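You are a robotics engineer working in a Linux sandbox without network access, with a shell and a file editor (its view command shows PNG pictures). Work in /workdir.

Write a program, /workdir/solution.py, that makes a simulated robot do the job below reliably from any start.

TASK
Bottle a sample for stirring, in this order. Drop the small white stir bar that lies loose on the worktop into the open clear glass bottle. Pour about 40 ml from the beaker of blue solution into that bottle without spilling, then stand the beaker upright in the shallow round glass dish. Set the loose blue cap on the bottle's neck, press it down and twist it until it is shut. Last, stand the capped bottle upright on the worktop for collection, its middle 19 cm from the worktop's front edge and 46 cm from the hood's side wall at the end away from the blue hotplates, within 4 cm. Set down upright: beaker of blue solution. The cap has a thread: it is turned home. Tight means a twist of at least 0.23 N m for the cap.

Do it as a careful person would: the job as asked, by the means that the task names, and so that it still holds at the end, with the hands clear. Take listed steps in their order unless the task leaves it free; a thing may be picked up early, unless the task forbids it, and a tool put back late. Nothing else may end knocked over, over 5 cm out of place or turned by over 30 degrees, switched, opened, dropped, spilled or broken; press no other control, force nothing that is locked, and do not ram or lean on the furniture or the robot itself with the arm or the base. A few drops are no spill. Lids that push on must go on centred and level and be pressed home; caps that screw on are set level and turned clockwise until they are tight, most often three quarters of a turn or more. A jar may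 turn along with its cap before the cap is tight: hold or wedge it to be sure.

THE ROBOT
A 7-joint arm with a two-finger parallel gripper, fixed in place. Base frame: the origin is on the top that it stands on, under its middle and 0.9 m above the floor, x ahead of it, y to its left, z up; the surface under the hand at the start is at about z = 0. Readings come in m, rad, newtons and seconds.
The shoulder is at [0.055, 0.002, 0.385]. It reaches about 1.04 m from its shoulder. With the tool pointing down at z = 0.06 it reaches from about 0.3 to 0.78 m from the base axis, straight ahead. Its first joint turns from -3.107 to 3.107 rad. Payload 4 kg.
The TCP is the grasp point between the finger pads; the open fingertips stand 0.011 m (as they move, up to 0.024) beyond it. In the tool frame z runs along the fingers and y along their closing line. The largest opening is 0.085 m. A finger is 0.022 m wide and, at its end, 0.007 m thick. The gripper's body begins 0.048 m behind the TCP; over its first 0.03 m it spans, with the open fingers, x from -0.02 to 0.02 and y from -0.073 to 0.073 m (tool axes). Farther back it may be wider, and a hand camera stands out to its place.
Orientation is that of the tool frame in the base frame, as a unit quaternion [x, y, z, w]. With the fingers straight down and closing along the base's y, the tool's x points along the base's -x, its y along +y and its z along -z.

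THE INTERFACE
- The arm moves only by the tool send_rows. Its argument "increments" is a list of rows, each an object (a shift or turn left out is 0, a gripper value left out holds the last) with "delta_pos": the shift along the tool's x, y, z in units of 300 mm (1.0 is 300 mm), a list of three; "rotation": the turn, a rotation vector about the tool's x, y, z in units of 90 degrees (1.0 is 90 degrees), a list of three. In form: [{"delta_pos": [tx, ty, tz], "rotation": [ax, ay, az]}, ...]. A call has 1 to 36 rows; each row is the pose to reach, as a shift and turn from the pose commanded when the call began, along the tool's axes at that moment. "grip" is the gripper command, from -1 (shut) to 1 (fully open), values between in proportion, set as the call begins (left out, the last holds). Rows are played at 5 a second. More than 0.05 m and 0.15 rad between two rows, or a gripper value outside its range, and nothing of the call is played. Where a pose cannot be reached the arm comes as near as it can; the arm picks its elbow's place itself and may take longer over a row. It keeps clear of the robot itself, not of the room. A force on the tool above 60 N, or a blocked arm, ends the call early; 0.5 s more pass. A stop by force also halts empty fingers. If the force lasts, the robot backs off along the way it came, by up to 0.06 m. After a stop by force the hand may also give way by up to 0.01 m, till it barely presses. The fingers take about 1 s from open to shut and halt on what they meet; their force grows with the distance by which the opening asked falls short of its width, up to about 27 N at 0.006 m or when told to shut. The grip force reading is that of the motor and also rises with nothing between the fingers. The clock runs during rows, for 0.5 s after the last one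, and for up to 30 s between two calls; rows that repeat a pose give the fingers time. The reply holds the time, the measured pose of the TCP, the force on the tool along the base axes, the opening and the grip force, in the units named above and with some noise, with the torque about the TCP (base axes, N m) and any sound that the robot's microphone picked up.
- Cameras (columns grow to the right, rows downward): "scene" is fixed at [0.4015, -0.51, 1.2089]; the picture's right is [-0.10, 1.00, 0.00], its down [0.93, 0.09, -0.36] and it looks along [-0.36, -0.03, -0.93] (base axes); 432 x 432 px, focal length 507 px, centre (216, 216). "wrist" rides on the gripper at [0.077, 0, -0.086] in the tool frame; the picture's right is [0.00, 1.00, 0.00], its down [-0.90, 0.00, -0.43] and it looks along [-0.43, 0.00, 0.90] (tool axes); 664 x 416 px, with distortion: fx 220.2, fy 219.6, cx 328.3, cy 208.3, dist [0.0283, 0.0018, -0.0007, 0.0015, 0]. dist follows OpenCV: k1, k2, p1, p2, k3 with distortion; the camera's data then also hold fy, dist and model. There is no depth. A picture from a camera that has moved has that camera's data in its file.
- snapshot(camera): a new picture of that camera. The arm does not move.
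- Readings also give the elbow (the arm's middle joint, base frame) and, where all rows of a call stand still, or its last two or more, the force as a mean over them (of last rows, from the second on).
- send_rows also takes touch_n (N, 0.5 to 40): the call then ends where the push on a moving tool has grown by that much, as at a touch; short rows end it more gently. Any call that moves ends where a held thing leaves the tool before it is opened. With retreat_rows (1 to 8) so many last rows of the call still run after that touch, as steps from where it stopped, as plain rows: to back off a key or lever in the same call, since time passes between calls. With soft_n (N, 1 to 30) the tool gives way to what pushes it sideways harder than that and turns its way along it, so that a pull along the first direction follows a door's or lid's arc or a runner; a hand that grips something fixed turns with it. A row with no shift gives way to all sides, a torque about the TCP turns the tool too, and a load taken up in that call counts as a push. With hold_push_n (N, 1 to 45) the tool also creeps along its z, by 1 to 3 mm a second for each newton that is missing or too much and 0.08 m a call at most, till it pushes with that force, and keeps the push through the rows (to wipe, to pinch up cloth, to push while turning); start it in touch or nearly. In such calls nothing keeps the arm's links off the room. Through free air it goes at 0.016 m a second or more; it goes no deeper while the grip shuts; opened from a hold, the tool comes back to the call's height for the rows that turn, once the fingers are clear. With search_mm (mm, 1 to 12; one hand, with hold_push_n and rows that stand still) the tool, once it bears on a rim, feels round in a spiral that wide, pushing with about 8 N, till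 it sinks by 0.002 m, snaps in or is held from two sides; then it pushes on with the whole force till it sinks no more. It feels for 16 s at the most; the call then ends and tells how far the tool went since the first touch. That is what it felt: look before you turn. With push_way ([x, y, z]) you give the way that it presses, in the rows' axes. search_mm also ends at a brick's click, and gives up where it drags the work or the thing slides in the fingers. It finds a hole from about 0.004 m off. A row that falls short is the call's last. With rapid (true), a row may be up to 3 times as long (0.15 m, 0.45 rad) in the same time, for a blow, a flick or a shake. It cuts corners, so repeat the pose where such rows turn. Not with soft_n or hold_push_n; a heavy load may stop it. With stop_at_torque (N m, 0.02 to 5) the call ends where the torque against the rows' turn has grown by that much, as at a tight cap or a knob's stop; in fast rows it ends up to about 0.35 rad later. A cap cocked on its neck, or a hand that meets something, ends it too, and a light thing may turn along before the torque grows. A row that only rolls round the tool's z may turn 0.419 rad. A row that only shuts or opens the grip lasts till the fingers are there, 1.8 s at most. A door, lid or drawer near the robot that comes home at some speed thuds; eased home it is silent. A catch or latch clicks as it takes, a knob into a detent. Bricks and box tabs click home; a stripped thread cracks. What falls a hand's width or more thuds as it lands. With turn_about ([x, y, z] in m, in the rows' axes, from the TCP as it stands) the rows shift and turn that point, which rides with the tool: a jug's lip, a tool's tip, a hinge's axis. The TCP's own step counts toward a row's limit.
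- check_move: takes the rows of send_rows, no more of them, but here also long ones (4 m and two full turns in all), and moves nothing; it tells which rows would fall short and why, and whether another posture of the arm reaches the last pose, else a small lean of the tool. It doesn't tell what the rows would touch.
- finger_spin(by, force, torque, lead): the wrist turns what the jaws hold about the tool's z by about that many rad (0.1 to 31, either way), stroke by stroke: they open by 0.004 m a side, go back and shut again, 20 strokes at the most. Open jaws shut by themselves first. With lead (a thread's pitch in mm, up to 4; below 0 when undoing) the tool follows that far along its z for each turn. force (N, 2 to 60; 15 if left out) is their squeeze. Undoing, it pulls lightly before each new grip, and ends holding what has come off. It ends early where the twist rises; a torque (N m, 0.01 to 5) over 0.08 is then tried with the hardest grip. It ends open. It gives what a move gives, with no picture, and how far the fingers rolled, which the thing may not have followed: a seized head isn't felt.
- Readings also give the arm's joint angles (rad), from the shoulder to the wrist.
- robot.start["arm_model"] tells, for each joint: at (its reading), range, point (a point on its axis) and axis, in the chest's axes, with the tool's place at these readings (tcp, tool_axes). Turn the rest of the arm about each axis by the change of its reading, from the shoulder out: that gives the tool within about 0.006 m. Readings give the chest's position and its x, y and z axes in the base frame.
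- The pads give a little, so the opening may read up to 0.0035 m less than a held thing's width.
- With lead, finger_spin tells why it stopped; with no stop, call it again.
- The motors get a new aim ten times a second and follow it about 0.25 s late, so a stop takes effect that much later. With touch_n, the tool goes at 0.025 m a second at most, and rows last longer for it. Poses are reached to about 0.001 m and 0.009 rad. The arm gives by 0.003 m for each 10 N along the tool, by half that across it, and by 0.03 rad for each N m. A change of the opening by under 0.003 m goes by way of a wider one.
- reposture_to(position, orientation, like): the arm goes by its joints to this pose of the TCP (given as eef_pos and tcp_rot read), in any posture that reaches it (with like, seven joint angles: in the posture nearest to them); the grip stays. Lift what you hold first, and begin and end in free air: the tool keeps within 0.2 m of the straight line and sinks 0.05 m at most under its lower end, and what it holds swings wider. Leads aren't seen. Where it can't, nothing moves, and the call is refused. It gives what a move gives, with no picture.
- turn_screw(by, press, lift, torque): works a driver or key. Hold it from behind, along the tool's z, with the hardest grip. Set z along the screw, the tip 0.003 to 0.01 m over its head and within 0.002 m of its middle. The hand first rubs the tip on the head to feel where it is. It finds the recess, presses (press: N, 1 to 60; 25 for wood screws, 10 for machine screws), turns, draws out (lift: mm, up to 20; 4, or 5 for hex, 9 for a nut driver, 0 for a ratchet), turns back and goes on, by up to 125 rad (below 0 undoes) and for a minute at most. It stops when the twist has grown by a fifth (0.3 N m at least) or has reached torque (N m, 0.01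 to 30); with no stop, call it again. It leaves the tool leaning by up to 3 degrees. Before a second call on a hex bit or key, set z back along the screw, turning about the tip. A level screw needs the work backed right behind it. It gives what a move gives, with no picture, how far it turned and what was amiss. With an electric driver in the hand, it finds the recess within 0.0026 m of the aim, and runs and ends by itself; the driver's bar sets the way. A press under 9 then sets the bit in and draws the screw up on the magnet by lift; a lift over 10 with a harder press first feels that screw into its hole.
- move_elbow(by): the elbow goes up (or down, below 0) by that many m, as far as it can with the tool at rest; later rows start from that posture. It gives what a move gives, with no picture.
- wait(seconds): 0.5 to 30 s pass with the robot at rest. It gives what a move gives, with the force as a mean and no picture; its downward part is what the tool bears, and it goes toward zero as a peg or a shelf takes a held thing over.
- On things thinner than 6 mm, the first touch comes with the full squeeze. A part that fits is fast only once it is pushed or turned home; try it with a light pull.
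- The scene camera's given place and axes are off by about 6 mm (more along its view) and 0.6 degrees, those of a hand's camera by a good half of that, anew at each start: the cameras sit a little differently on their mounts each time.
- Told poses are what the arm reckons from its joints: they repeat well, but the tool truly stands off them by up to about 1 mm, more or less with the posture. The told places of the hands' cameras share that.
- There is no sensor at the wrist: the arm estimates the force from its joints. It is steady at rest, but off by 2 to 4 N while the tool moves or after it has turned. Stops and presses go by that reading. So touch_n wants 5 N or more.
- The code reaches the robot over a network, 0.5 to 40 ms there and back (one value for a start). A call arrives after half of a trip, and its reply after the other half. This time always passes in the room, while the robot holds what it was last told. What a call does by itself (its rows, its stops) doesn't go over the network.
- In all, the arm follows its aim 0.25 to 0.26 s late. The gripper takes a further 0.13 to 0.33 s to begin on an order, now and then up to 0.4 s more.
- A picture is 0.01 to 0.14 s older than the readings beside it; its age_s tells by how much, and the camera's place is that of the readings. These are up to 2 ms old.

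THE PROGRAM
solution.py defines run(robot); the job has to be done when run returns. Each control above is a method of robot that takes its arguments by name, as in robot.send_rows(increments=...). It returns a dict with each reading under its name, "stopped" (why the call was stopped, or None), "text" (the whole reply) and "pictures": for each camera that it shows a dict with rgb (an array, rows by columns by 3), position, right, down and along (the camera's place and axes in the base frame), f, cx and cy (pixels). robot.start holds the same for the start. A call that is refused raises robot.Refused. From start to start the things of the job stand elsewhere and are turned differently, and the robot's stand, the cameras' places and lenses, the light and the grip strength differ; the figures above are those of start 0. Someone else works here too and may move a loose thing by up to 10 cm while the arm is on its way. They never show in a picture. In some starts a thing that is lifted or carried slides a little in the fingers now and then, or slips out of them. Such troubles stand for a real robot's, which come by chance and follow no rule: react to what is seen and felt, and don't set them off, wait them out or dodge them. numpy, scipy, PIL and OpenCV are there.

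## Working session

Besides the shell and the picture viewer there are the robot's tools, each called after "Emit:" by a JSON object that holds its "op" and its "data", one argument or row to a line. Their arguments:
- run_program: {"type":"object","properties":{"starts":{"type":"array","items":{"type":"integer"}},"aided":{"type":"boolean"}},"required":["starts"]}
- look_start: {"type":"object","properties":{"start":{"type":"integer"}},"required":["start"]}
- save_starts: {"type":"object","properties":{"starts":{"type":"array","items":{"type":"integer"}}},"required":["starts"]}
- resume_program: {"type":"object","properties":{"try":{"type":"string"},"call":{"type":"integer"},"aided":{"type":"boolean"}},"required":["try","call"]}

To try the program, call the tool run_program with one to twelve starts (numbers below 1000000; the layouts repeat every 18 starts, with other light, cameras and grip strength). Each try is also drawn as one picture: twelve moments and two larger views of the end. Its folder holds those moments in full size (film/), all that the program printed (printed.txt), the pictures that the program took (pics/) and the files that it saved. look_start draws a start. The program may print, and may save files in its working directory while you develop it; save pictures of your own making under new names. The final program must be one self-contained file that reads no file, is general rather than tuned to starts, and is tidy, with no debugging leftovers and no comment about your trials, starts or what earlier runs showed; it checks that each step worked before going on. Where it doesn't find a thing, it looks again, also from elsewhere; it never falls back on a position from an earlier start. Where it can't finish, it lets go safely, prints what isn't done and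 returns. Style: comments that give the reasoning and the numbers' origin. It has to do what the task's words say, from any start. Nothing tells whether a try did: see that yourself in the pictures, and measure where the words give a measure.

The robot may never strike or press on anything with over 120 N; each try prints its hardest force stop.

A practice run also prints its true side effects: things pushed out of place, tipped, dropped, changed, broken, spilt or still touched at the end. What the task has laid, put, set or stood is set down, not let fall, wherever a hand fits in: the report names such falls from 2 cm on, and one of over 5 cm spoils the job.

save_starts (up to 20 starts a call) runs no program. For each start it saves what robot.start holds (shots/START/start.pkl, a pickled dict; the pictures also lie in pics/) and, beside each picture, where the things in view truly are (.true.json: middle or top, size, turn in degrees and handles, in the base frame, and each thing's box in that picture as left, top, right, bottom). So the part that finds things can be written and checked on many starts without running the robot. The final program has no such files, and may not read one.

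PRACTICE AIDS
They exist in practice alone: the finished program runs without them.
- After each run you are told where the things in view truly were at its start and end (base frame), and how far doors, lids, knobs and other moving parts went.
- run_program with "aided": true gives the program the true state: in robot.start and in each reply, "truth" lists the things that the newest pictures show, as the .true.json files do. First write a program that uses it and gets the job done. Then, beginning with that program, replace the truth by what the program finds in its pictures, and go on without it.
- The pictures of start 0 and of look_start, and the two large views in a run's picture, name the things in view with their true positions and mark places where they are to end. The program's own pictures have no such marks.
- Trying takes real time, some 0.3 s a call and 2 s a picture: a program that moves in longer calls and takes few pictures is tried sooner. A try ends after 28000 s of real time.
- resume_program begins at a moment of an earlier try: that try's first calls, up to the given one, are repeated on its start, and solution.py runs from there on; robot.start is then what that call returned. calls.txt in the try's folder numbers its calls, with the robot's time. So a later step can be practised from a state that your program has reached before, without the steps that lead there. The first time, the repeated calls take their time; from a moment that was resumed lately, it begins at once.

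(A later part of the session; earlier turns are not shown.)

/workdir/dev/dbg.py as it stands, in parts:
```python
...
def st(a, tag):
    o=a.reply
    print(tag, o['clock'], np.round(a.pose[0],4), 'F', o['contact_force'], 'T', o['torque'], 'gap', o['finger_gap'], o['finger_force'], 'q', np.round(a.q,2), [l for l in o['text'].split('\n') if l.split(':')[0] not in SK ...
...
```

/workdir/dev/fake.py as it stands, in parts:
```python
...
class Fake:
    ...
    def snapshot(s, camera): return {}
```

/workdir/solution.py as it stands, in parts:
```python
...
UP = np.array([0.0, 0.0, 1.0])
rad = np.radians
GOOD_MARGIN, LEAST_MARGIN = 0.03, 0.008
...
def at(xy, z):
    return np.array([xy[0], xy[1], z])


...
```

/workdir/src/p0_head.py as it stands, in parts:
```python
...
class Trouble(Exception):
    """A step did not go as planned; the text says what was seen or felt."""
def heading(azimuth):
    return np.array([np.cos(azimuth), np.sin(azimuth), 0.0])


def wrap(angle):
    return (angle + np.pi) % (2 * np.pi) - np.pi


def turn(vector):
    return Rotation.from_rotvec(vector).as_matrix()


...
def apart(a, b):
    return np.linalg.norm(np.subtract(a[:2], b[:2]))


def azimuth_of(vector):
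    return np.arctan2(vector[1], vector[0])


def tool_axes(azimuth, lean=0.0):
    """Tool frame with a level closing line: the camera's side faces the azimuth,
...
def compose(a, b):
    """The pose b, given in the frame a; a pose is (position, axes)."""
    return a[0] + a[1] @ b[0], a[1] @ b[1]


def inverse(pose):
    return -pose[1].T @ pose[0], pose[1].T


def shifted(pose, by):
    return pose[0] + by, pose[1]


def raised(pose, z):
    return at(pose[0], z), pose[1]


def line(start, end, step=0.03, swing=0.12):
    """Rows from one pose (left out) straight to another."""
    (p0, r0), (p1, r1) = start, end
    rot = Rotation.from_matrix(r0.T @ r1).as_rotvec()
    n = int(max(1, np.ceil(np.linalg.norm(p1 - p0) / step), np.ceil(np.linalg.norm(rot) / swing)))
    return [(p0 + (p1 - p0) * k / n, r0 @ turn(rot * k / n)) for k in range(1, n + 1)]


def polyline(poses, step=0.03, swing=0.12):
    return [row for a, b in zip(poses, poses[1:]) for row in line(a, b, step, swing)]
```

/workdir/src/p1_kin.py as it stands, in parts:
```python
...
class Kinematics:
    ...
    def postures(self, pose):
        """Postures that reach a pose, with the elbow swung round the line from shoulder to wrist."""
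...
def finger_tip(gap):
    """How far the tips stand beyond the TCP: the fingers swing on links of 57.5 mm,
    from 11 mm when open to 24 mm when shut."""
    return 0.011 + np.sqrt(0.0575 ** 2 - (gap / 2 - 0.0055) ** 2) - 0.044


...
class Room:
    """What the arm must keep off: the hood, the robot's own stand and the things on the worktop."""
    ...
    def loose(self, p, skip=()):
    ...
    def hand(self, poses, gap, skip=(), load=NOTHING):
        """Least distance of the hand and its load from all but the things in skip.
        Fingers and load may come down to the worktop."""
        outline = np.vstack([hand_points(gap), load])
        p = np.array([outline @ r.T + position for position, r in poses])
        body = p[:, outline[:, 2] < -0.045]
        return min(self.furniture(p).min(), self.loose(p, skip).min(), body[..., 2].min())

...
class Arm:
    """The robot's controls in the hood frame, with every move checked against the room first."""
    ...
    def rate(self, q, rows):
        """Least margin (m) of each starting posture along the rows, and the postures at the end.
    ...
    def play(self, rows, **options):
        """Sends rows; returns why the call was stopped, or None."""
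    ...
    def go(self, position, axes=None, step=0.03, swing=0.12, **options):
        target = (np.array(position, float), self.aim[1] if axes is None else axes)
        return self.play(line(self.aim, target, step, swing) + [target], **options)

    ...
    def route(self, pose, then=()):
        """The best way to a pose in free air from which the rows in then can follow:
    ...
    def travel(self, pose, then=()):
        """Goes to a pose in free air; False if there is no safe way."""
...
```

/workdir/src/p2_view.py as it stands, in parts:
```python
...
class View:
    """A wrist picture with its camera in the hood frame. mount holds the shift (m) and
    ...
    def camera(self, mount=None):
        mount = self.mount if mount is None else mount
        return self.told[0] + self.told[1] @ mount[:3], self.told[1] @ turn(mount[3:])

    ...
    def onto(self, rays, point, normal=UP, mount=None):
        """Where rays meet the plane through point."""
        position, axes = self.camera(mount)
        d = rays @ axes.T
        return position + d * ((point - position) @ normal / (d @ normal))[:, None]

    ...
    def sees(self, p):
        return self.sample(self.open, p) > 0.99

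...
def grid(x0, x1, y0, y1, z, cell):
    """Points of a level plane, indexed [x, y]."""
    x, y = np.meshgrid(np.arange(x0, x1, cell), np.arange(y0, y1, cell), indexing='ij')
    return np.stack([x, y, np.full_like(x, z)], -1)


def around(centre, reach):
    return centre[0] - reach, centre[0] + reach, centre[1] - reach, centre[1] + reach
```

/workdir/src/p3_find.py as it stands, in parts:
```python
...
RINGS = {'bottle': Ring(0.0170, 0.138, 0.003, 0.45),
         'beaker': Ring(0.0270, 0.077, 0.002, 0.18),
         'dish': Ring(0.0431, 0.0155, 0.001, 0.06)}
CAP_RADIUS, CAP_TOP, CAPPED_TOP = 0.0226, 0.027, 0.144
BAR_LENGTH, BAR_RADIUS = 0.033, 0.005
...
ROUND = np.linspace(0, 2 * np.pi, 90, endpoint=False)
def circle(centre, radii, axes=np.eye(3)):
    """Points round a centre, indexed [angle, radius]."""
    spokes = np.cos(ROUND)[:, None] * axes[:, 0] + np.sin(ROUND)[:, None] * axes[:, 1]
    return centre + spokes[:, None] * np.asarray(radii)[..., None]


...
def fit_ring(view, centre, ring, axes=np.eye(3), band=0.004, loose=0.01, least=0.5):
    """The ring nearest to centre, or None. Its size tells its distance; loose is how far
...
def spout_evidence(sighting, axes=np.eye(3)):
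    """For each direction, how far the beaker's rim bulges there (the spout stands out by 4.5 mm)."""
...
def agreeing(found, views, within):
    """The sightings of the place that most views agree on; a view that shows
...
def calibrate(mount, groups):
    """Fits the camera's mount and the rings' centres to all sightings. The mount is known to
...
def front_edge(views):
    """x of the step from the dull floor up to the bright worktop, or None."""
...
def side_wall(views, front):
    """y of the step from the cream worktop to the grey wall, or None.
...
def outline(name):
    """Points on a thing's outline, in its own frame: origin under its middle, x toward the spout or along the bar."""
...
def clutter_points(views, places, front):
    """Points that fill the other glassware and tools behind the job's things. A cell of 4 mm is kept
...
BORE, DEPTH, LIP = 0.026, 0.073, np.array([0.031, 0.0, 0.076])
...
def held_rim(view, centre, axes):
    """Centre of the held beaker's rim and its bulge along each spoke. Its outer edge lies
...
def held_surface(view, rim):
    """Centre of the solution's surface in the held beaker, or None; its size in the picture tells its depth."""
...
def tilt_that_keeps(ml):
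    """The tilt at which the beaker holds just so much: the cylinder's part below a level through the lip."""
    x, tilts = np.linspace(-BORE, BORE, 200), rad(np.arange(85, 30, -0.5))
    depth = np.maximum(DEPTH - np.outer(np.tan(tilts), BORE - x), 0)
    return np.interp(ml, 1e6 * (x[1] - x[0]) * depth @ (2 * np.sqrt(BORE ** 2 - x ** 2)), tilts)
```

View /workdir/view/a.png

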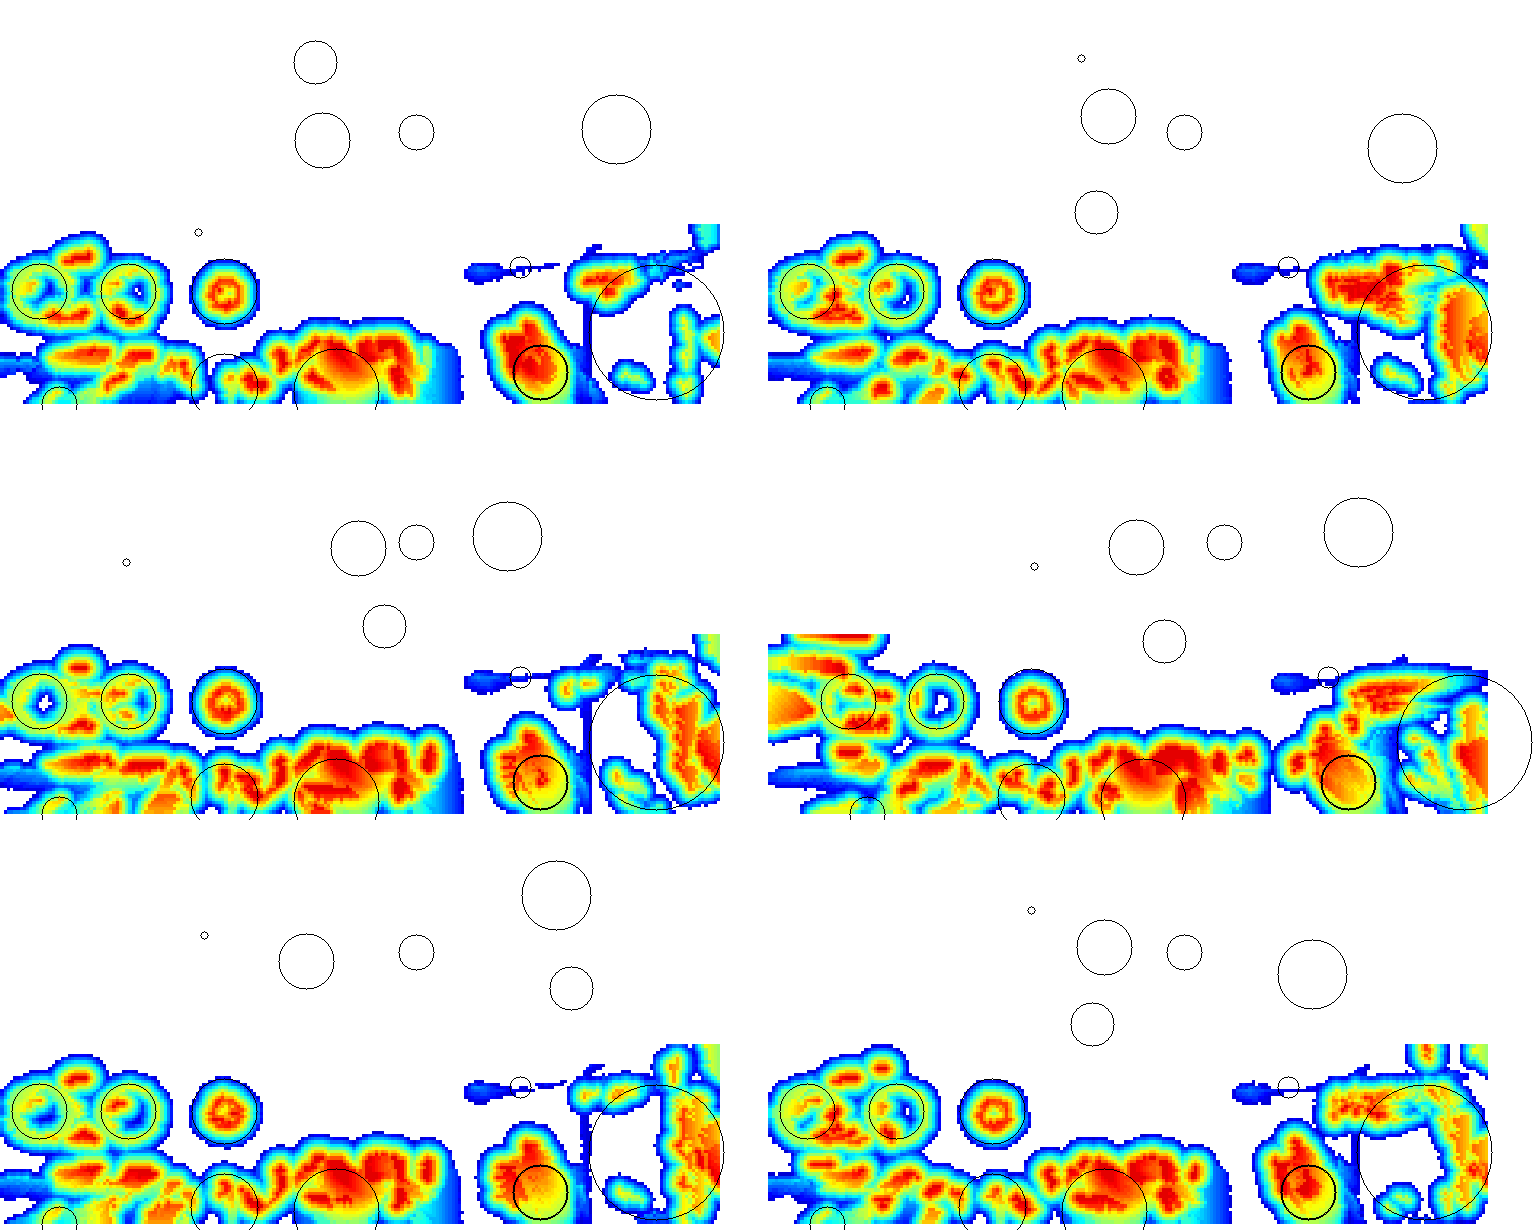

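```bash
cd /workdir && cat > src/p4_hand.py <<'E'


# ---------------------------------------------------------------- finding, taking and setting down

# At this TCP height the beaker, which hangs 45 mm lower, passes over bottle and flask.
HOVER = 0.215
AREA = (-0.15, 0.27, 0.15, 1.04)

# Camera place, azimuth and lean (degrees) of pictures that show each part of the worktop from three sides or more.
SURVEY = [((0.0, 0.42, 0.35), 90, 15), ((0.13, 0.36, 0.36), 20, 20), ((-0.06, 0.52, 0.34), 30, 20),
          ((0.16, 0.58, 0.36), 40, 20), ((0.0, 0.72, 0.34), 70, 25), ((0.03, 0.8, 0.33), 100, 40),
          ((0.2, 0.76, 0.35), 90, 35), ((0.24, 0.66, 0.37), 130, 30), ((0.1, 0.62, 0.33), 150, 30),
          ((0.25, 0.48, 0.38), 165, 15), ((0.23, 0.3, 0.38), 160, 12), ((0.1, 0.42, 0.33), 180, 25)]

# The opening that each thing gives in the fingers, and the opening to come down over it with.
WIDTH = {'bar': 0.010, 'beaker': 0.055, 'cap': 0.046, 'capped': 0.046}
OPENING = {'bar': 0.03, 'beaker': 0.085, 'cap': 0.066, 'capped': 0.066}

# A thing in the hand and its pose in the tool frame.
Hold = namedtuple('Hold', 'name pose')
# One way to do a step: its poses, the first and last in free air; the things that it is meant to come
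# close to; how much margin (m) it has to gain to be preferred to the usual way; and the hold after it.
Move = namedtuple('Move', 'poses skip cost hold azimuth place', defaults=(0.0, None))


def camera_at(position, axes):
    return np.array(position) - axes @ CAMERA, axes


def facing(point, axes):
    """The pose at hover height that shows a point 14 degrees off the tool's z, just clear of fingers and load."""
    ray = axes @ [-0.24, 0, 0.97]
    return camera_at(point + ray * (HOVER + (axes @ CAMERA)[2] - point[2]) / ray[2], axes)


def holding_at(hold, position, axes):
    """The tool pose that puts the held thing's own frame there."""
    return compose((position, axes), inverse(hold.pose))


def standing(hold, place, floor, azimuth):
    return holding_at(hold, at(place, floor), turn(UP * azimuth))


def load_of(hold):
    return outline(hold.name) @ hold.pose[1].T + hold.pose[0] if hold else NOTHING


class Worker:
    """Keeps track of where the things stand, and picks them up and sets them down."""

    def __init__(self, robot):
        # The hood frame has x toward the hood's back and y along it, away from the robot. The stand
        # faces one way or the other; the scene camera always hangs in front of the sash, beside the work.
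        side = np.sign(robot.start['pictures']['scene']['position'][1])
        self.robot, self.frame = robot, np.diag([side, side, 1.0])
        self.room = Room(self.frame)
        self.arm = Arm(robot, self.frame, self.room)
        self.places, self.angles = self.room.places, {}
        self.mount = np.zeros(6)
        self.hold = self.taken_from = self.goal = None

    def look(self):
        picture = self.robot.snapshot(camera='wrist')['pictures']['wrist']
        return View(picture, self.frame, self.mount, self.arm.pose, self.arm.gap, load_of(self.hold))

    def sightings(self, view, name, area):
        """Without those on other glassware, whose rims and gleams can look alike."""
        clutter = self.room.clutter
        return [s for s in sightings(view, name, area)
                if clutter is None or clutter.query(at(s.centre, 0.015))[0] > 0.004]

    def sight(self, view, name, within=0.006):
        """The sighting of a thing at its known place, or None."""
        place = self.places[name]
        near = [s for s in sightings(view, name, around(place, 0.07)) if apart(s.centre, place) < within]
        return max(near, key=lambda s: s.score, default=None)

    def settle(self, name, group):
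        """Takes a thing's place, and the way its length or its spout points, from agreeing sightings."""
        weights = np.array([s.score / np.sum((s.centre - s.view.camera()[0]) ** 2) for s in group]) ** 2
        self.places[name] = np.average([s.centre for s in group], 0, weights)
        if name == 'bar':
            self.angles[name] = np.angle(weights @ [np.exp(2j * s.angle) for s in group]) / 2
        if name == 'beaker':
            self.angles[name] = ROUND[np.argmax(weights @ [spout_evidence(s) for s in group])]

    def survey(self, names, shift):
        """Goes over the worktop with an empty hand and finds the things named; returns the pictures.
        A later round is shifted, so that what a gleam or a finger hid comes into view."""
        self.places.clear()
        views = []
        for position, azimuth, lean in SURVEY:
            if self.arm.travel(camera_at(position + shift, tool_axes(rad(azimuth), rad(lean)))):
                views.append(self.look())

        def group(name, area):
            found = [s for view in views for s in self.sightings(view, name, area)]
            return agreeing(found, views, 0.012 if name in RINGS else 0.007)

        rings = [(name, found) for name in names if name in RINGS and (found := group(name, AREA))]
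        if len(rings) == len(RINGS):
            calibrate(self.mount, rings)
        areas = {name: around(found[0].centre, 0.075) for name, found in rings}
        for name in names:
            if found := group(name, areas.get(name, AREA)):
                self.settle(name, found)
        return views

    def measure_room(self, views):
        """Finds the edges that the task measures from, and the other things on the worktop."""
        front = front_edge(views)
        wall = side_wall(views, front) if front else None
        if not wall:
            raise Trouble("the worktop's front edge or the side wall was not seen")
        self.room.front, self.room.wall = front, wall
        self.room.clutter = cKDTree(clutter_points(views, self.places, front))
        self.goal = np.array([front + 0.19, wall - 0.46, 0.0])

    def seek(self, name):
        """Looks for a thing from several places round where it was: it may have been moved by 10 cm."""
        place, views, found, group = self.places[name], [], [], []
        self.carry(raised(self.arm.aim, max(HOVER, self.arm.aim[0][2])))
        for dx, dy in ((0, 0), (0, 1), (1, 0), (0, -1), (-1, 0), (1, 1), (1, -1), (-1, -1), (-1, 1)):
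            pose = shifted(facing(place + 0.07 * np.array([dx, dy, 0]), self.arm.aim[1]), UP * 0.02)
            if len(group) < 3 and self.is_clear(pose):
                self.carry(pose)
                views.append(self.look())
                found += self.sightings(views[-1], name, around(place, 0.17))
                group = agreeing(found, views, 0.007)
        if not group:
            raise Trouble(f'the {name} is not where it was')
        self.settle(name, group)

    def undisturbed(self, target):
        """Looks whether all stands as the plan has it, and refines the target's place. What seems
        gone or shows up elsewhere is sought. False if something has moved."""
        pose, before = self.arm.aim, dict(self.places)
        view = self.look()
        for name, place in before.items():
            found = self.sightings(view, name, around(place, 0.15))
            near = [s for s in found if apart(s.centre, place) < 0.006]
            if near and name == target:
                self.places[name] = max(near, key=lambda s: s.score).centre
            elif not near:
                in_plain_view = (name in ('bottle', 'beaker') and apart(place, view.camera()[0]) < 0.12
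                                 and view.sees(circle(place, [0.035])).all())
                if name == target or in_plain_view or any(s.score > 0.75 for s in found):
                    self.seek(name)
        if any(apart(self.places[name], place) > 0.006 for name, place in before.items()):
            return False
        if self.arm.aim is not pose:
            self.carry(pose)
        return True

    def is_clear(self, pose):
        rows = line(self.arm.aim, pose)
        return min(self.arm.rate(self.arm.q[None], rows)[0][0],
                   self.room.hand(rows, self.arm.gap, (), load_of(self.hold))) >= LEAST_MARGIN

    def plan(self, *stages):
        """Picks one move of each stage so that arm, hand and load keep clear all the way; a stage lists
        its moves for a given hold. An empty hand may begin in any posture, a load goes by straight rows.
        Returns the first move and all rows, or None."""
        arm = self.arm
        best, best_merit = None, -1.0

        def extend(moves, rows, q, margins, hold):
            nonlocal best, best_merit
            cost = sum(move.cost for move in moves)
            if len(moves) == len(stages):
                margin = margins.max() if self.hold else min(margins.max(), arm.route(rows[0], rows[1:])[0])
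                if margin >= LEAST_MARGIN and margin - cost > best_merit:
                    best, best_merit = (moves[0], rows), margin - cost
                return
            for move in sorted(stages[len(moves)](hold), key=lambda m: m.cost):
                needed = max(LEAST_MARGIN, best_merit + cost + move.cost + 0.001)
                if needed > margins.max():
                    return
                name, load = (hold or move.hold).name, load_of(hold)
                way = line(rows[-1] if rows else arm.aim, move.poses[0], 0.05, 0.2) if hold else [move.poses[0]]
                own = polyline(move.poses, 0.04, 0.2)
                # Places are known to 2 mm, so the hand needs 6 mm less margin than the arm's rough outline.
                clear = 0.006 + self.room.hand(own, OPENING[name], move.skip + (name,), load)
                if clear < needed or 0.006 + self.room.hand(way, WIDTH[name], (name,), load) < needed:
                    continue
                start = arm.kin.postures(way[0]) if q is None else q
                if len(start):
                    rated, end = arm.rate(start, way + own)
                    rated = np.minimum(np.minimum(rated, margins), clear)
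                    if rated.max() >= needed:
                        extend(moves + [move], rows + way + own, end[rated >= needed], rated[rated >= needed], move.hold)

        extend([], [], arm.q[None] if self.hold else None, np.array([GOOD_MARGIN]), self.hold)
        return best

    def grasp(self, name, tool, angle, cost, azimuth=0.0):
        """The move that takes a thing with the tool in this pose; its own x then points along angle."""
        hold = Hold(name, compose(inverse(tool), (at(self.places[name], 0), turn(UP * angle))))
        return Move([raised(tool, HOVER), tool, raised(tool, HOVER)], (), cost, hold, azimuth)

    def has_hold(self):
        return self.hold is not None and abs(self.arm.gap - WIDTH[self.hold.name]) < 0.005

    def carry(self, *poses, step=0.02):
        """Goes straight through the poses, and checks that nothing was met and the load is still there."""
        stopped = self.arm.play(polyline((self.arm.aim,) + poses, step, 0.1) + [poses[-1]])
        if stopped:
            raise Trouble(f'the arm was stopped: {stopped}')
        if self.hold and not self.has_hold():
            raise Trouble(f'the {self.hold.name} has left the fingers')

    def take(self, name, *stages):
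        """Grips a thing by a move of the first stage from which the later stages can follow, and returns
        that move; None if there is no clear way. It looks from above, and once more just over the thing."""
        arm = self.arm
        for attempt in range(5):
            plan = self.plan(*stages)
            if not plan:
                return None
            move, rows = plan
            planned = self.places[name]
            if not arm.travel(rows[0], rows[1:]):
                raise Trouble(f'there is no safe way over the {name}')
            arm.grip(OPENING[name])
            if not self.undisturbed(name):
                continue
            self.carry(shifted(move.poses[1], at(self.places[name] - planned, 0.06)))
            if sighting := self.sight(self.look(), name):
                self.places[name] = sighting.centre
            elif attempt < 2:
                self.seek(name)
                continue
            pose = shifted(move.poses[1], at(self.places[name] - planned, 0))
            if self.feel_down(pose, 10) > 0.003:
                raise Trouble(f'the fingers met something on the way down to the {name}')
            arm.grip(0)
            self.hold, self.taken_from = move.hold, self.places.pop(name)
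            if not self.has_hold():
                raise Trouble(f'the fingers shut to {arm.gap * 1000:.0f} mm, which is not the {name}')
            return move
        raise Trouble(f'the {name} did not stay in one place')

    def bring(self, target, *stages):
        """Carries the load to the first pose of a move of the first stage, from where the target is
        in view, and returns that move."""
        for _ in range(4):
            plan = self.plan(*stages)
            if not plan:
                raise Trouble(f'there is no clear way to the {target} with the {self.hold.name}')
            self.carry(plan[0].poses[0])
            if self.undisturbed(target):
                return plan[0]
        raise Trouble(f'the {target} did not stay in one place')

    def feel_down(self, pose, newtons, beyond=0.0):
        """Goes down to a pose, or so far beyond, until the hand bears on something; returns how high over
        the pose that is. The force reading wanders in motion, so an early stop counts only if it repeats."""
        arm, last = self.arm, np.inf
        end = shifted(pose, -UP * beyond)
        for _ in range(6):
            stopped = arm.play(line(arm.aim, end, 0.002 if beyond else 0.005) + [end], touch_n=newtons)
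            height = arm.pose[0][2] - pose[0][2]
            if not stopped or height < 0.002 or abs(height - last) < 0.0015:
                break
            last = height
            arm.go(at(pose[0], arm.pose[0][2] + 0.003), pose[1])
        return height

    def lower(self, pose):
        """Brings the load down until it bears; the last 25 mm go by touch, in case it has slid in the fingers."""
        self.carry(raised(pose, max(self.arm.aim[0][2], pose[0][2] + 0.012)))
        self.carry(raised(pose, min(self.arm.aim[0][2], pose[0][2] + 0.025)))
        height = self.feel_down(pose, 6, 0.012)
        if not self.has_hold():
            raise Trouble(f'the {self.hold.name} has left the fingers')
        return height

    def release(self):
        """Lets go of the load where it stands and rises."""
        name, (position, axes) = self.hold.name, compose(self.arm.pose, self.hold.pose)
        self.arm.grip(OPENING[name])
        self.places[name], self.angles[name] = at(position, self.taken_from[2]), azimuth_of(axes[:, 0])
        self.hold = None
        self.carry(raised(self.arm.aim, HOVER))

    def free_places(self, name, near, count):
        """The places nearest to a point where a thing has 2 cm of room all round, on the flat of the worktop."""
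        points = grid(self.room.front + 0.11, self.room.front + 0.3, 0.36, self.room.wall - 0.2, 0.01, 0.03)
        points = np.vstack([at(near, 0.01), points.reshape(-1, 3)])
        points = points[self.room.loose(points, (name,)) > min(BODIES[name][0][0] + 0.02, 0.049)]
        return sorted(points, key=lambda p: apart(p, near))[:count]

    def standings(self, hold, place, floor, skip=(), cost=0.0):
        """Moves that stand the load on a place from above, turned any way."""
        for azimuth in rad(np.arange(0, 360, 30)):
            pose = standing(hold, place, floor, azimuth)
            swing = np.linalg.norm(Rotation.from_matrix(self.arm.aim[1].T @ pose[1]).as_rotvec())
            yield Move([raised(pose, HOVER), pose, raised(pose, HOVER)], skip, cost + 0.0005 * swing, None, azimuth, place)

    def empty_hand(self):
        """Stands what is still in the fingers on a free place, and rises."""
        self.arm.aim = self.arm.pose
        if self.has_hold():
            name = self.hold.name
            if compose(self.arm.pose, self.hold.pose)[0][2] > 0.02:
                self.carry(raised(self.arm.aim, HOVER))
                plan = self.plan(lambda hold: [
                    move for i, place in enumerate(self.free_places(name, self.taken_from, 6))
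                    for move in self.standings(hold, place, 0, cost=0.001 * i)])
                if not plan:
                    raise Trouble(f'there is no free place for the {name}')
                self.carry(plan[0].poses[0])
                self.lower(plan[0].poses[1])
            else:
                self.feel_down(shifted(self.arm.aim, -UP * compose(self.arm.pose, self.hold.pose)[0][2]), 6, 0.012)
            self.release()
        self.hold = None
        self.carry(raised(self.arm.aim, max(HOVER, self.arm.aim[0][2])))
        self.arm.grip(0.085)
E
cat > src/p5_job.py <<'E'


# ---------------------------------------------------------------- the job

DOSE = 40
AZIMUTHS = rad(np.arange(0, 360, 20))


class Job(Worker):
    def __init__(self, robot):
        super().__init__(robot)
        self.bar_in = self.cap_on = self.cap_tight = False
        self.full, self.poured = None, 0.0

    def find_things(self, shift):
        names = ['beaker', 'dish', 'bottle', 'cap'] + ([] if self.bar_in else ['bar'])
        views = self.survey(names + (['capped'] if self.cap_on else []), shift)
        if 'capped' in self.places:
            names = ['beaker', 'dish', 'capped']
            self.places.pop('bottle', None), self.places.pop('cap', None)
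        elif 'bottle' in self.places and 'cap' in self.places:
            self.cap_on = False
        missing = [name for name in names if name not in self.places]
        if missing:
            raise Trouble('not found: ' + ', '.join(missing))
        if self.goal is None:
            self.measure_room(views)

    # The stir bar

    def bar_grasps(self, _):
        """The fingertips stop 2 mm over the worktop and take the bar by one half, so that the other
        can dip into the mouth. A bar taken a little askew swings into line as they shut."""
        for angle in self.angles['bar'] + np.array([0, np.pi]):
            for skew in (0, -12, 12, -24, 24):
                for lean in (0, -12, 12, -24):
                    azimuth, axes = angle + rad(skew), tool_axes(angle + rad(skew), rad(lean))
                    z = 0.002 + finger_tip(0.01) * np.cos(rad(lean)) + 0.011 * abs(np.sin(rad(lean)))
                    middle = self.places['bar'] + heading(azimuth) * 0.008 * (1 + lean / 24)
                    tool = at(middle - axes[:, 2] * 0.021, z), axes
                    yield self.grasp('bar', tool, azimuth, 0.00015 * abs(skew) + 0.00012 * abs(lean))

    def bar_over_mouth(self, hold, azimuth):
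        """The bar points down into the mouth at 60 degrees, with the fingertips 5 mm over the rim."""
        axes = turn(UP * azimuth) @ turn([0, -rad(60), 0])
        pose = holding_at(hold, self.places['bottle'] + 0.0015 * heading(azimuth) - axes[:, 2] * BAR_RADIUS, axes)
        lowest = (pose[1] @ [-0.011, 0, finger_tip(0.022)])[2]
        return raised(pose, RINGS['bottle'].top + 0.005 - lowest)

    def bar_drops(self, hold):
        for azimuth in AZIMUTHS:
            pose = self.bar_over_mouth(hold, azimuth)
            over = raised(pose, HOVER)
            yield Move([facing(self.places['bottle'], pose[1]), over, pose, over], ('bottle',), 0, None, azimuth)

    def drop_bar(self):
        if not self.take('bar', self.bar_grasps, self.bar_drops):
            raise Trouble('there is no clear way to the bar')
        self.carry(raised(self.arm.aim, HOVER))
        move = self.bring('bottle', self.bar_drops)
        pose = self.bar_over_mouth(self.hold, move.azimuth)
        self.carry(raised(pose, HOVER), shifted(pose, UP * 0.02))
        if self.feel_down(pose, 10) > 0.003 or not self.has_hold():
            raise Trouble('the bar did not reach the mouth')
        self.arm.grip(0.022)
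        self.hold = None
        self.carry(raised(pose, HOVER))
        self.arm.grip(0.085)
        # The bar shows through the glass.
        for swing, lean in ((0, 25), (0, 5), (50, 10), (-50, 10)):
            axes = tool_axes(move.azimuth + rad(swing), rad(lean))
            if self.arm.travel(shifted(facing(at(self.places['bottle'], 0.05), axes), UP * 0.02)):
                view = self.look()
                bottle = self.sight(view, 'bottle')
                if bottle and any(apart(s.centre, bottle.centre) < 0.03
                                  for s in sightings(view, 'bar', around(bottle.centre, 0.035))):
                    self.bar_in = True
                    return
        self.survey(['bar', 'bottle', 'beaker', 'dish', 'cap'], np.zeros(3))
        if 'bar' in self.places and apart(self.places['bar'], self.places.get('bottle', np.zeros(3))) > 0.035:
            raise Trouble('the bar lies beside the bottle')
        self.places.pop('bar', None)
        self.bar_in = True

    # The beaker

    def leaning_grasp(self, place, azimuth):
        """Leaning 45 degrees toward the spout, the hand is as far from level before the pour as after it."""
        return at(place, 0.045), tool_axes(azimuth, rad(45))

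    def pouring_grasps(self, _):
        spout = self.angles['beaker']
        for skew in (0, -15, 15, -30, 30):
            yield self.grasp('beaker', self.leaning_grasp(self.places['beaker'], spout + rad(skew)), spout,
                             0.00015 * abs(skew))

    def upright_grasps(self, _):
        """From straight above, with the spout clear of the fingers."""
        spout = self.angles['beaker']
        for skew in (0, 180, -25, 25, 155, 205, -50, 50, 130, 230):
            tool = at(self.places['beaker'], 0.055), tool_axes(spout + rad(skew))
            yield self.grasp('beaker', tool, spout, 0.002 * abs(np.sin(rad(skew))))

    def turnings(self, hold):
        """Moves that stand the beaker with its spout away from the robot and room for the leaning hand."""
        start = self.places.get('beaker', self.taken_from)
        for place in self.free_places('beaker', start, 40):
            for i, azimuth in enumerate(rad([120, 150, 90, 60, 30])):
                grasp = self.leaning_grasp(place, azimuth)
                if self.room.hand(line(raised(grasp, HOVER), grasp), 0.085, ('beaker',)) > 0.015:
                    pose = standing(hold, place, 0, azimuth)
                    yield Move([raised(pose, HOVER), pose, raised(pose, HOVER)], (),
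                               0.02 * apart(place, start) + 0.0005 * i, None, azimuth, place)

    def turn_beaker(self):
        """Stands the beaker so that it can be taken for pouring."""
        if not self.take('beaker', self.upright_grasps, self.turnings):
            raise Trouble('there is no clear way to the beaker')
        self.carry(shifted(self.arm.aim, UP * 0.012))
        plan = self.plan(self.turnings)
        if not plan:
            raise Trouble('there is no free place to turn the beaker')
        self.move_over(plan[0].poses[1])
        self.lower(plan[0].poses[1])
        self.release()

    def move_over(self, pose):
        """Carries the load over a pose: 12 mm over the worktop where the way is free, else over everything."""
        low = shifted(pose, UP * 0.012)
        if self.arm.aim[0][2] < low[0][2] + 0.01 and self.is_clear(low):
            self.carry(low, step=0.012)
        else:
            self.carry(raised(self.arm.aim, HOVER), raised(pose, HOVER))

    def pouring(self, hold, azimuth, tilt):
        """The tool pose for a tilt of the beaker. The lip stays 3 mm short of the mouth's middle,
        as low over it as the beaker's wall allows."""
        axes = turn(UP * azimuth) @ turn([0, tilt, 0])
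        height = 0.136 + np.interp(tilt, rad([0, 30, 40, 50, 70]), [0.11, 0.07, 0.024, 0.014, 0.008])
        return holding_at(hold, at(self.places['bottle'], height) - 0.003 * heading(azimuth) - axes @ LIP, axes)

    def pours(self, hold):
        for azimuth in AZIMUTHS:
            poses = [self.pouring(hold, azimuth, tilt) for tilt in rad([0, 30, 45, 74, 45, 30, 0])]
            yield Move([facing(self.places['bottle'], poses[0][1])] + poses, ('bottle',), 0, hold, azimuth)

    def dish_moves(self, hold):
        for move in self.standings(hold, self.places['dish'], 0.003, ('dish',)):
            yield move._replace(poses=[facing(self.places['dish'], move.poses[0][1])] + move.poses)

    def follow_rim(self):
        """Corrects the hold by where the beaker's rim shows; returns the picture, the rim's centre and its bulge."""
        view = self.look()
        view.open[:] = 1
        base, axes = compose(self.arm.pose, self.hold.pose)
        rim, bulge = held_rim(view, base + axes[:, 2] * LIP[2], axes)
        if (np.abs(bulge) < 0.0008).mean() < 0.45:
            raise Trouble("the beaker's rim does not show where the hand should hold it")
        self.hold = Hold('beaker', compose(inverse(self.arm.pose), (rim - axes[:, 2] * LIP[2], axes)))
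        return view, rim, bulge

    def gauge(self):
        """Measures how the upright beaker sits in the hand; returns the ml in it."""
        view, rim, bulge = self.follow_rim()
        surface = held_surface(view, rim)
        if surface is None:
            raise Trouble('the level in the beaker cannot be read')
        axes = compose(self.arm.pose, self.hold.pose)[1]
        bulge = ndimage.gaussian_filter1d(np.clip(bulge, -0.0005, 0.004), 2, mode='wrap')
        bulge[np.cos(ROUND) < 0.7] = 0
        peak = np.maximum(bulge - 0.5 * bulge.max(), 0)
        if bulge.max() > 0.001:
            axes = axes @ turn(UP * (peak @ wrap(ROUND)) / peak.sum())
        depth = np.linalg.norm(rim - surface)
        tipped = np.cross(axes[:, 2], (rim - surface) / depth)
        if np.linalg.norm(tipped) > rad(1.5):
            axes = turn(tipped) @ axes
        self.hold = Hold('beaker', compose(inverse(self.arm.pose), (rim - axes[:, 2] * LIP[2], axes)))
        return 1e6 * np.pi * BORE ** 2 * (DEPTH - depth)

    def pour_once(self, keep):
        """Tilts the beaker over the bottle until it holds keep ml; returns what it holds afterwards."""
        azimuth = self.bring('bottle', self.pours, self.dish_moves).azimuth

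        def tilt_through(*tilts):
            self.carry(*[self.pouring(self.hold, azimuth, tilt) for tilt in tilts])

        tilt_through(0)
        volume = self.gauge()
        # Well before the solution reaches the lip, mouth and rim are both close under the camera.
        ready, end = tilt_that_keeps(volume) - rad(8), tilt_that_keeps(keep) + rad(0.4)
        tilt_through(*np.linspace(0, ready - rad(4), 9)[1:])
        view = self.look()
        mouth = fit_ring(view, self.places['bottle'], RINGS['bottle'], least=0.3)
        if mouth and mouth.score > 0.5 and apart(mouth.centre, self.places['bottle']) < 0.005:
            ray = (mouth.centre - view.camera()[0]) @ view.camera()[1]
            self.places['bottle'] = view.onto(ray[None], UP * RINGS['bottle'].top)[0]
            self.follow_rim()
            tilt_through(ready)
            # A thin stream clings to the spout and dribbles, so the tilt is brisk both ways;
            # 2 s let the solution run down to the lip's level.
            there = np.linspace(ready, end, int(np.ceil((end - ready) / rad(6))) + 1)[1:]
            back = np.linspace(end, ready, int(np.ceil((end - ready) / rad(7.5))) + 1)[1:]
            if self.arm.play([self.pouring(self.hold, azimuth, tilt) for tilt in [*there, *[end] * 10, *back]]):
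                tilt_through(ready)
        tilt_through(*np.linspace(ready, 0, 9)[1:])
        self.robot.wait(seconds=1.5)
        return self.gauge()

    def pour(self):
        if not self.take('beaker', self.pouring_grasps, self.pours, self.dish_moves):
            self.turn_beaker()
            if not self.take('beaker', self.pouring_grasps, self.pours, self.dish_moves):
                raise Trouble('the beaker cannot be taken for pouring')
        self.carry(raised(self.arm.aim, HOVER))
        volume = self.gauge()
        self.full = self.full or volume
        for _ in range(4):
            self.poured = self.full - volume
            if self.poured > DOSE - 6:
                return
            volume = self.pour_once(self.full - DOSE)
        raise Trouble(f'only {self.poured:.0f} ml are poured')

    def beaker_in_dish(self):
        return not self.hold and apart(self.places['beaker'], self.places['dish']) < 0.013

    def stand_beaker(self):
        if not self.hold:
            if not self.take('beaker', self.upright_grasps, self.dish_moves):
                raise Trouble('there is no clear way from the beaker to the dish')
            self.carry(raised(self.arm.aim, HOVER))
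        move = self.bring('dish', self.dish_moves)
        self.follow_rim()
        if self.lower(standing(self.hold, self.places['dish'], 0.003, move.azimuth)) > 0.007:
            self.carry(raised(self.arm.aim, HOVER))
            raise Trouble("the beaker bears on something higher than the dish's floor")
        self.release()
        self.undisturbed('beaker')
        self.undisturbed('dish')
        if not self.beaker_in_dish():
            raise Trouble('the beaker does not stand in the dish')

    # The cap

    def cap_grasps(self, _):
        """The pads cover the cap's whole height. Close to the bottle the hand may lean away from it."""
        for azimuth in rad(np.arange(0, 360, 30)):
            for lean in (0, -10, 10):
                axes = tool_axes(azimuth, rad(lean))
                tool = at(self.places['cap'] - axes[:, 2] * 0.012, 0.026 + 0.0001 * abs(lean)), axes
                yield self.grasp('cap', tool, azimuth, 0.0004 * abs(lean))

    def cap_moves(self, hold):
        """Loose on the neck, the cap's lower edge is 0.12 m high."""
        for move in self.standings(hold, self.places['bottle'], 0.12, ('bottle',)):
            yield move._replace(poses=[facing(self.places['bottle'], move.poses[0][1])] + move.poses)

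    def set_cap(self):
        if not self.take('cap', self.cap_grasps, self.cap_moves):
            raise Trouble('there is no clear way to the cap')
        self.carry(raised(self.arm.aim, HOVER))
        move = self.bring('bottle', self.cap_moves)
        pose = standing(self.hold, self.places['bottle'], 0.12, move.azimuth)
        # A cap that has caught on the rim stops 16 mm high.
        if self.lower(pose) > 0.009:
            self.arm.play([self.arm.aim] * 5, hold_push_n=10, search_mm=4)
            if self.arm.pose[0][2] - pose[0][2] > 0.012:
                self.carry(raised(pose, HOVER))
                raise Trouble('the cap does not go down over the neck')
        self.release()
        del self.places['cap']
        self.places['capped'] = at(self.places.pop('bottle'), CAPPED_TOP)
        self.cap_on = True

    def neck_grasp(self, azimuth, cost=0.0):
        """The fingertips end level with the cap's lower edge, 15 mm over the bottle's shoulder."""
        return self.grasp('capped', (at(self.places['capped'], 0.144), tool_axes(azimuth)), azimuth, cost, azimuth)

    def strokes(self, _):
        for span, cost in ((170, 0), (120, 0.004), (80, 0.008)):
            for azimuth in AZIMUTHS:
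                move = self.neck_grasp(azimuth, cost)
                turned = [(move.poses[1][0], tool_axes(azimuth - rad(span) * k)) for k in (0.5, 1)]
                yield move._replace(poses=move.poses[:2] + turned + [raised(turned[1], HOVER)], azimuth=rad(span))

    def tighten(self):
        """Turns the cap clockwise while pressing the bottle onto the worktop, whose friction holds it against
        about 0.0105 N m for each newton: 22 N give the 0.23 N m asked for. The pads hold a push of up to
        1.1 times the grip force. The cap is tight when the thread draws it no lower and the bottle turns along."""
        arm = self.arm
        move = self.take('capped', self.strokes)
        if not move:
            raise Trouble('there is no room to turn the cap')
        span, axes, grip = move.azimuth, move.poses[1][1], arm.reply['finger_force']
        turned = 0.0
        while turned < rad(1100):
            push = min(34.0, grip * np.interp(turned, rad([170, 340, 510]), [0.8, 0.95, 1.0]))
            arm.play([arm.aim] * 8, hold_push_n=push)
            heights = []
            for _ in range(2):
                heights.append(arm.pose[0][2])
                arm.play(line(arm.aim, (arm.aim[0], arm.aim[1] @ turn(UP * span / 2)), swing=0.09), hold_push_n=push)
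            position, sunk, twist = arm.pose[0], heights[1] - arm.pose[0][2], arm.reply['torque'][2]
            turned += span
            # The push leaves the aim below the hand, so the way up begins with taking that back.
            arm.grip(OPENING['capped'])
            twist -= arm.reply['torque'][2]
            arm.go(arm.aim[0] + UP * 0.018)
            arm.aim = arm.pose
            print(f'stroke push {push:.0f} sunk {1000 * (heights[0] - heights[1]):.2f} {1000 * sunk:.2f} z {position[2]:.4f} twist {twist:.2f}')
            self.hold, self.places['capped'] = None, at(position, CAPPED_TOP)
            if turned > rad(500) and push > 24 and abs(twist) > 0.15 and (sunk < 0.0002 * span / 2 or turned > rad(800)):
                self.cap_tight = True
                self.carry(raised(arm.aim, HOVER))
                return
            arm.go(at(position, 0.152), axes, swing=0.14)
            self.feel_down((at(position, 0.143), axes), 10)
            arm.grip(0)
            self.hold = move.hold
            if not self.has_hold():
                raise Trouble('the fingers did not find the cap again')
        raise Trouble('the cap does not come tight')

    # The bottle

    def deliveries(self, hold):
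        """The place asked for; if something stands close by, one up to 25 mm off it."""
        for off, angle in [(0, 0)] + [(0.025, angle) for angle in rad(np.arange(0, 360, 60))]:
            place = self.goal + off * heading(angle)
            for move in self.standings(hold, place, 0, cost=0.3 * off):
                yield move._replace(poses=[shifted(move.poses[1], UP * 0.012), move.poses[1], move.poses[2]])

    def bottle_grasps(self, _):
        for azimuth in rad(np.arange(0, 360, 30)):
            move = self.neck_grasp(azimuth)
            yield move._replace(poses=move.poses[:2] + [shifted(move.poses[1], UP * 0.012)])

    def bottle_delivered(self):
        return 'capped' in self.places and apart(self.places['capped'], self.goal) < 0.03

    def deliver(self):
        if not self.take('capped', self.bottle_grasps, self.deliveries):
            raise Trouble('there is no clear way for the bottle')
        self.carry(shifted(self.arm.aim, UP * 0.012))
        plan = self.plan(self.deliveries)
        if not plan:
            raise Trouble('there is no clear way for the bottle')
        self.move_over(plan[0].poses[1])
        self.lower(plan[0].poses[1])
        self.release()
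        self.undisturbed('capped')
        if not self.bottle_delivered():
            raise Trouble('the bottle does not stand at its place')

    def steps(self):
        """What is left to do, in order."""
        known = all(name in self.places for name in ('beaker', 'dish'))
        steps = [(self.bar_in, 'drop the stir bar into the bottle', self.drop_bar),
                 (self.poured > DOSE - 6, f'pour {DOSE} ml into the bottle', self.pour),
                 (known and self.beaker_in_dish(), 'stand the beaker in the dish', self.stand_beaker),
                 (self.cap_on, 'set the cap on the bottle', self.set_cap),
                 (self.cap_tight, 'tighten the cap', self.tighten),
                 (self.bottle_delivered(), 'stand the bottle at its place', self.deliver)]
        return [(text, step) for done, text, step in steps if not done]


def run(robot):
    job = Job(robot)
    try:
        for attempt in range(8):
            try:
                job.find_things(0.03 * heading(2.4 * attempt) * (attempt > 0))
                while steps := job.steps():
                    print(f'Next: {steps[0][0]}.')
                    steps[0][1]()
                break
            except Trouble as trouble:
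                print(f'Trouble: {trouble}.')
                job.empty_hand()
    except (Trouble, robot.Refused) as trouble:
        print(f'Stopped: {trouble}.')
    left = [text for text, _ in job.steps()]
    print('Not done: ' + '; '.join(left) + '.' if left else f'Done, with {job.poured:.0f} ml poured.')
E
python3 - <<'E'
import pickle,numpy as np
for n in range(18):
    try: st=pickle.load(open(f'/workdir/shots/{n}/start.pkl','rb'))
    except: continue
    print(n, np.sign(st['eef_pos'][1]), np.round(st['pictures']['scene']['position'],2), end=' | ')
E
```

```text
0 -1.0 [ 0.4  -0.51  1.21] | 1 1.0 [-0.72  0.03  0.82] | 3 1.0 [-1.01 -0.14  1.03] | 4 1.0 [-0.38  0.48  1.22] | 5 -1.0 [ 0.67 -1.06  0.83] | 6 1.0 [-0.32  0.36  1.24] | 7 1.0 [-0.37  0.38  1.22] | 8 1.0 [-0.31  0.39  1.25] | 9 1.0 [-0.31  1.2   0.85] | 10 1.0 [-0.34  0.41  1.23] | 11 -1.0 [ 0.35 -0.39  1.29] | 12 -1.0 [ 0.29 -0.44  1.25] | 13 1.0 [-0.33  0.97  1.  ] | 14 1.0 [-0.39  0.38  1.22] | 15 -1.0 [ 0.3 -0.4  1.3] | 16 1.0 [-0.69  0.48  0.95] | 17 1.0 [-0.9   1.22  0.93] | 
```

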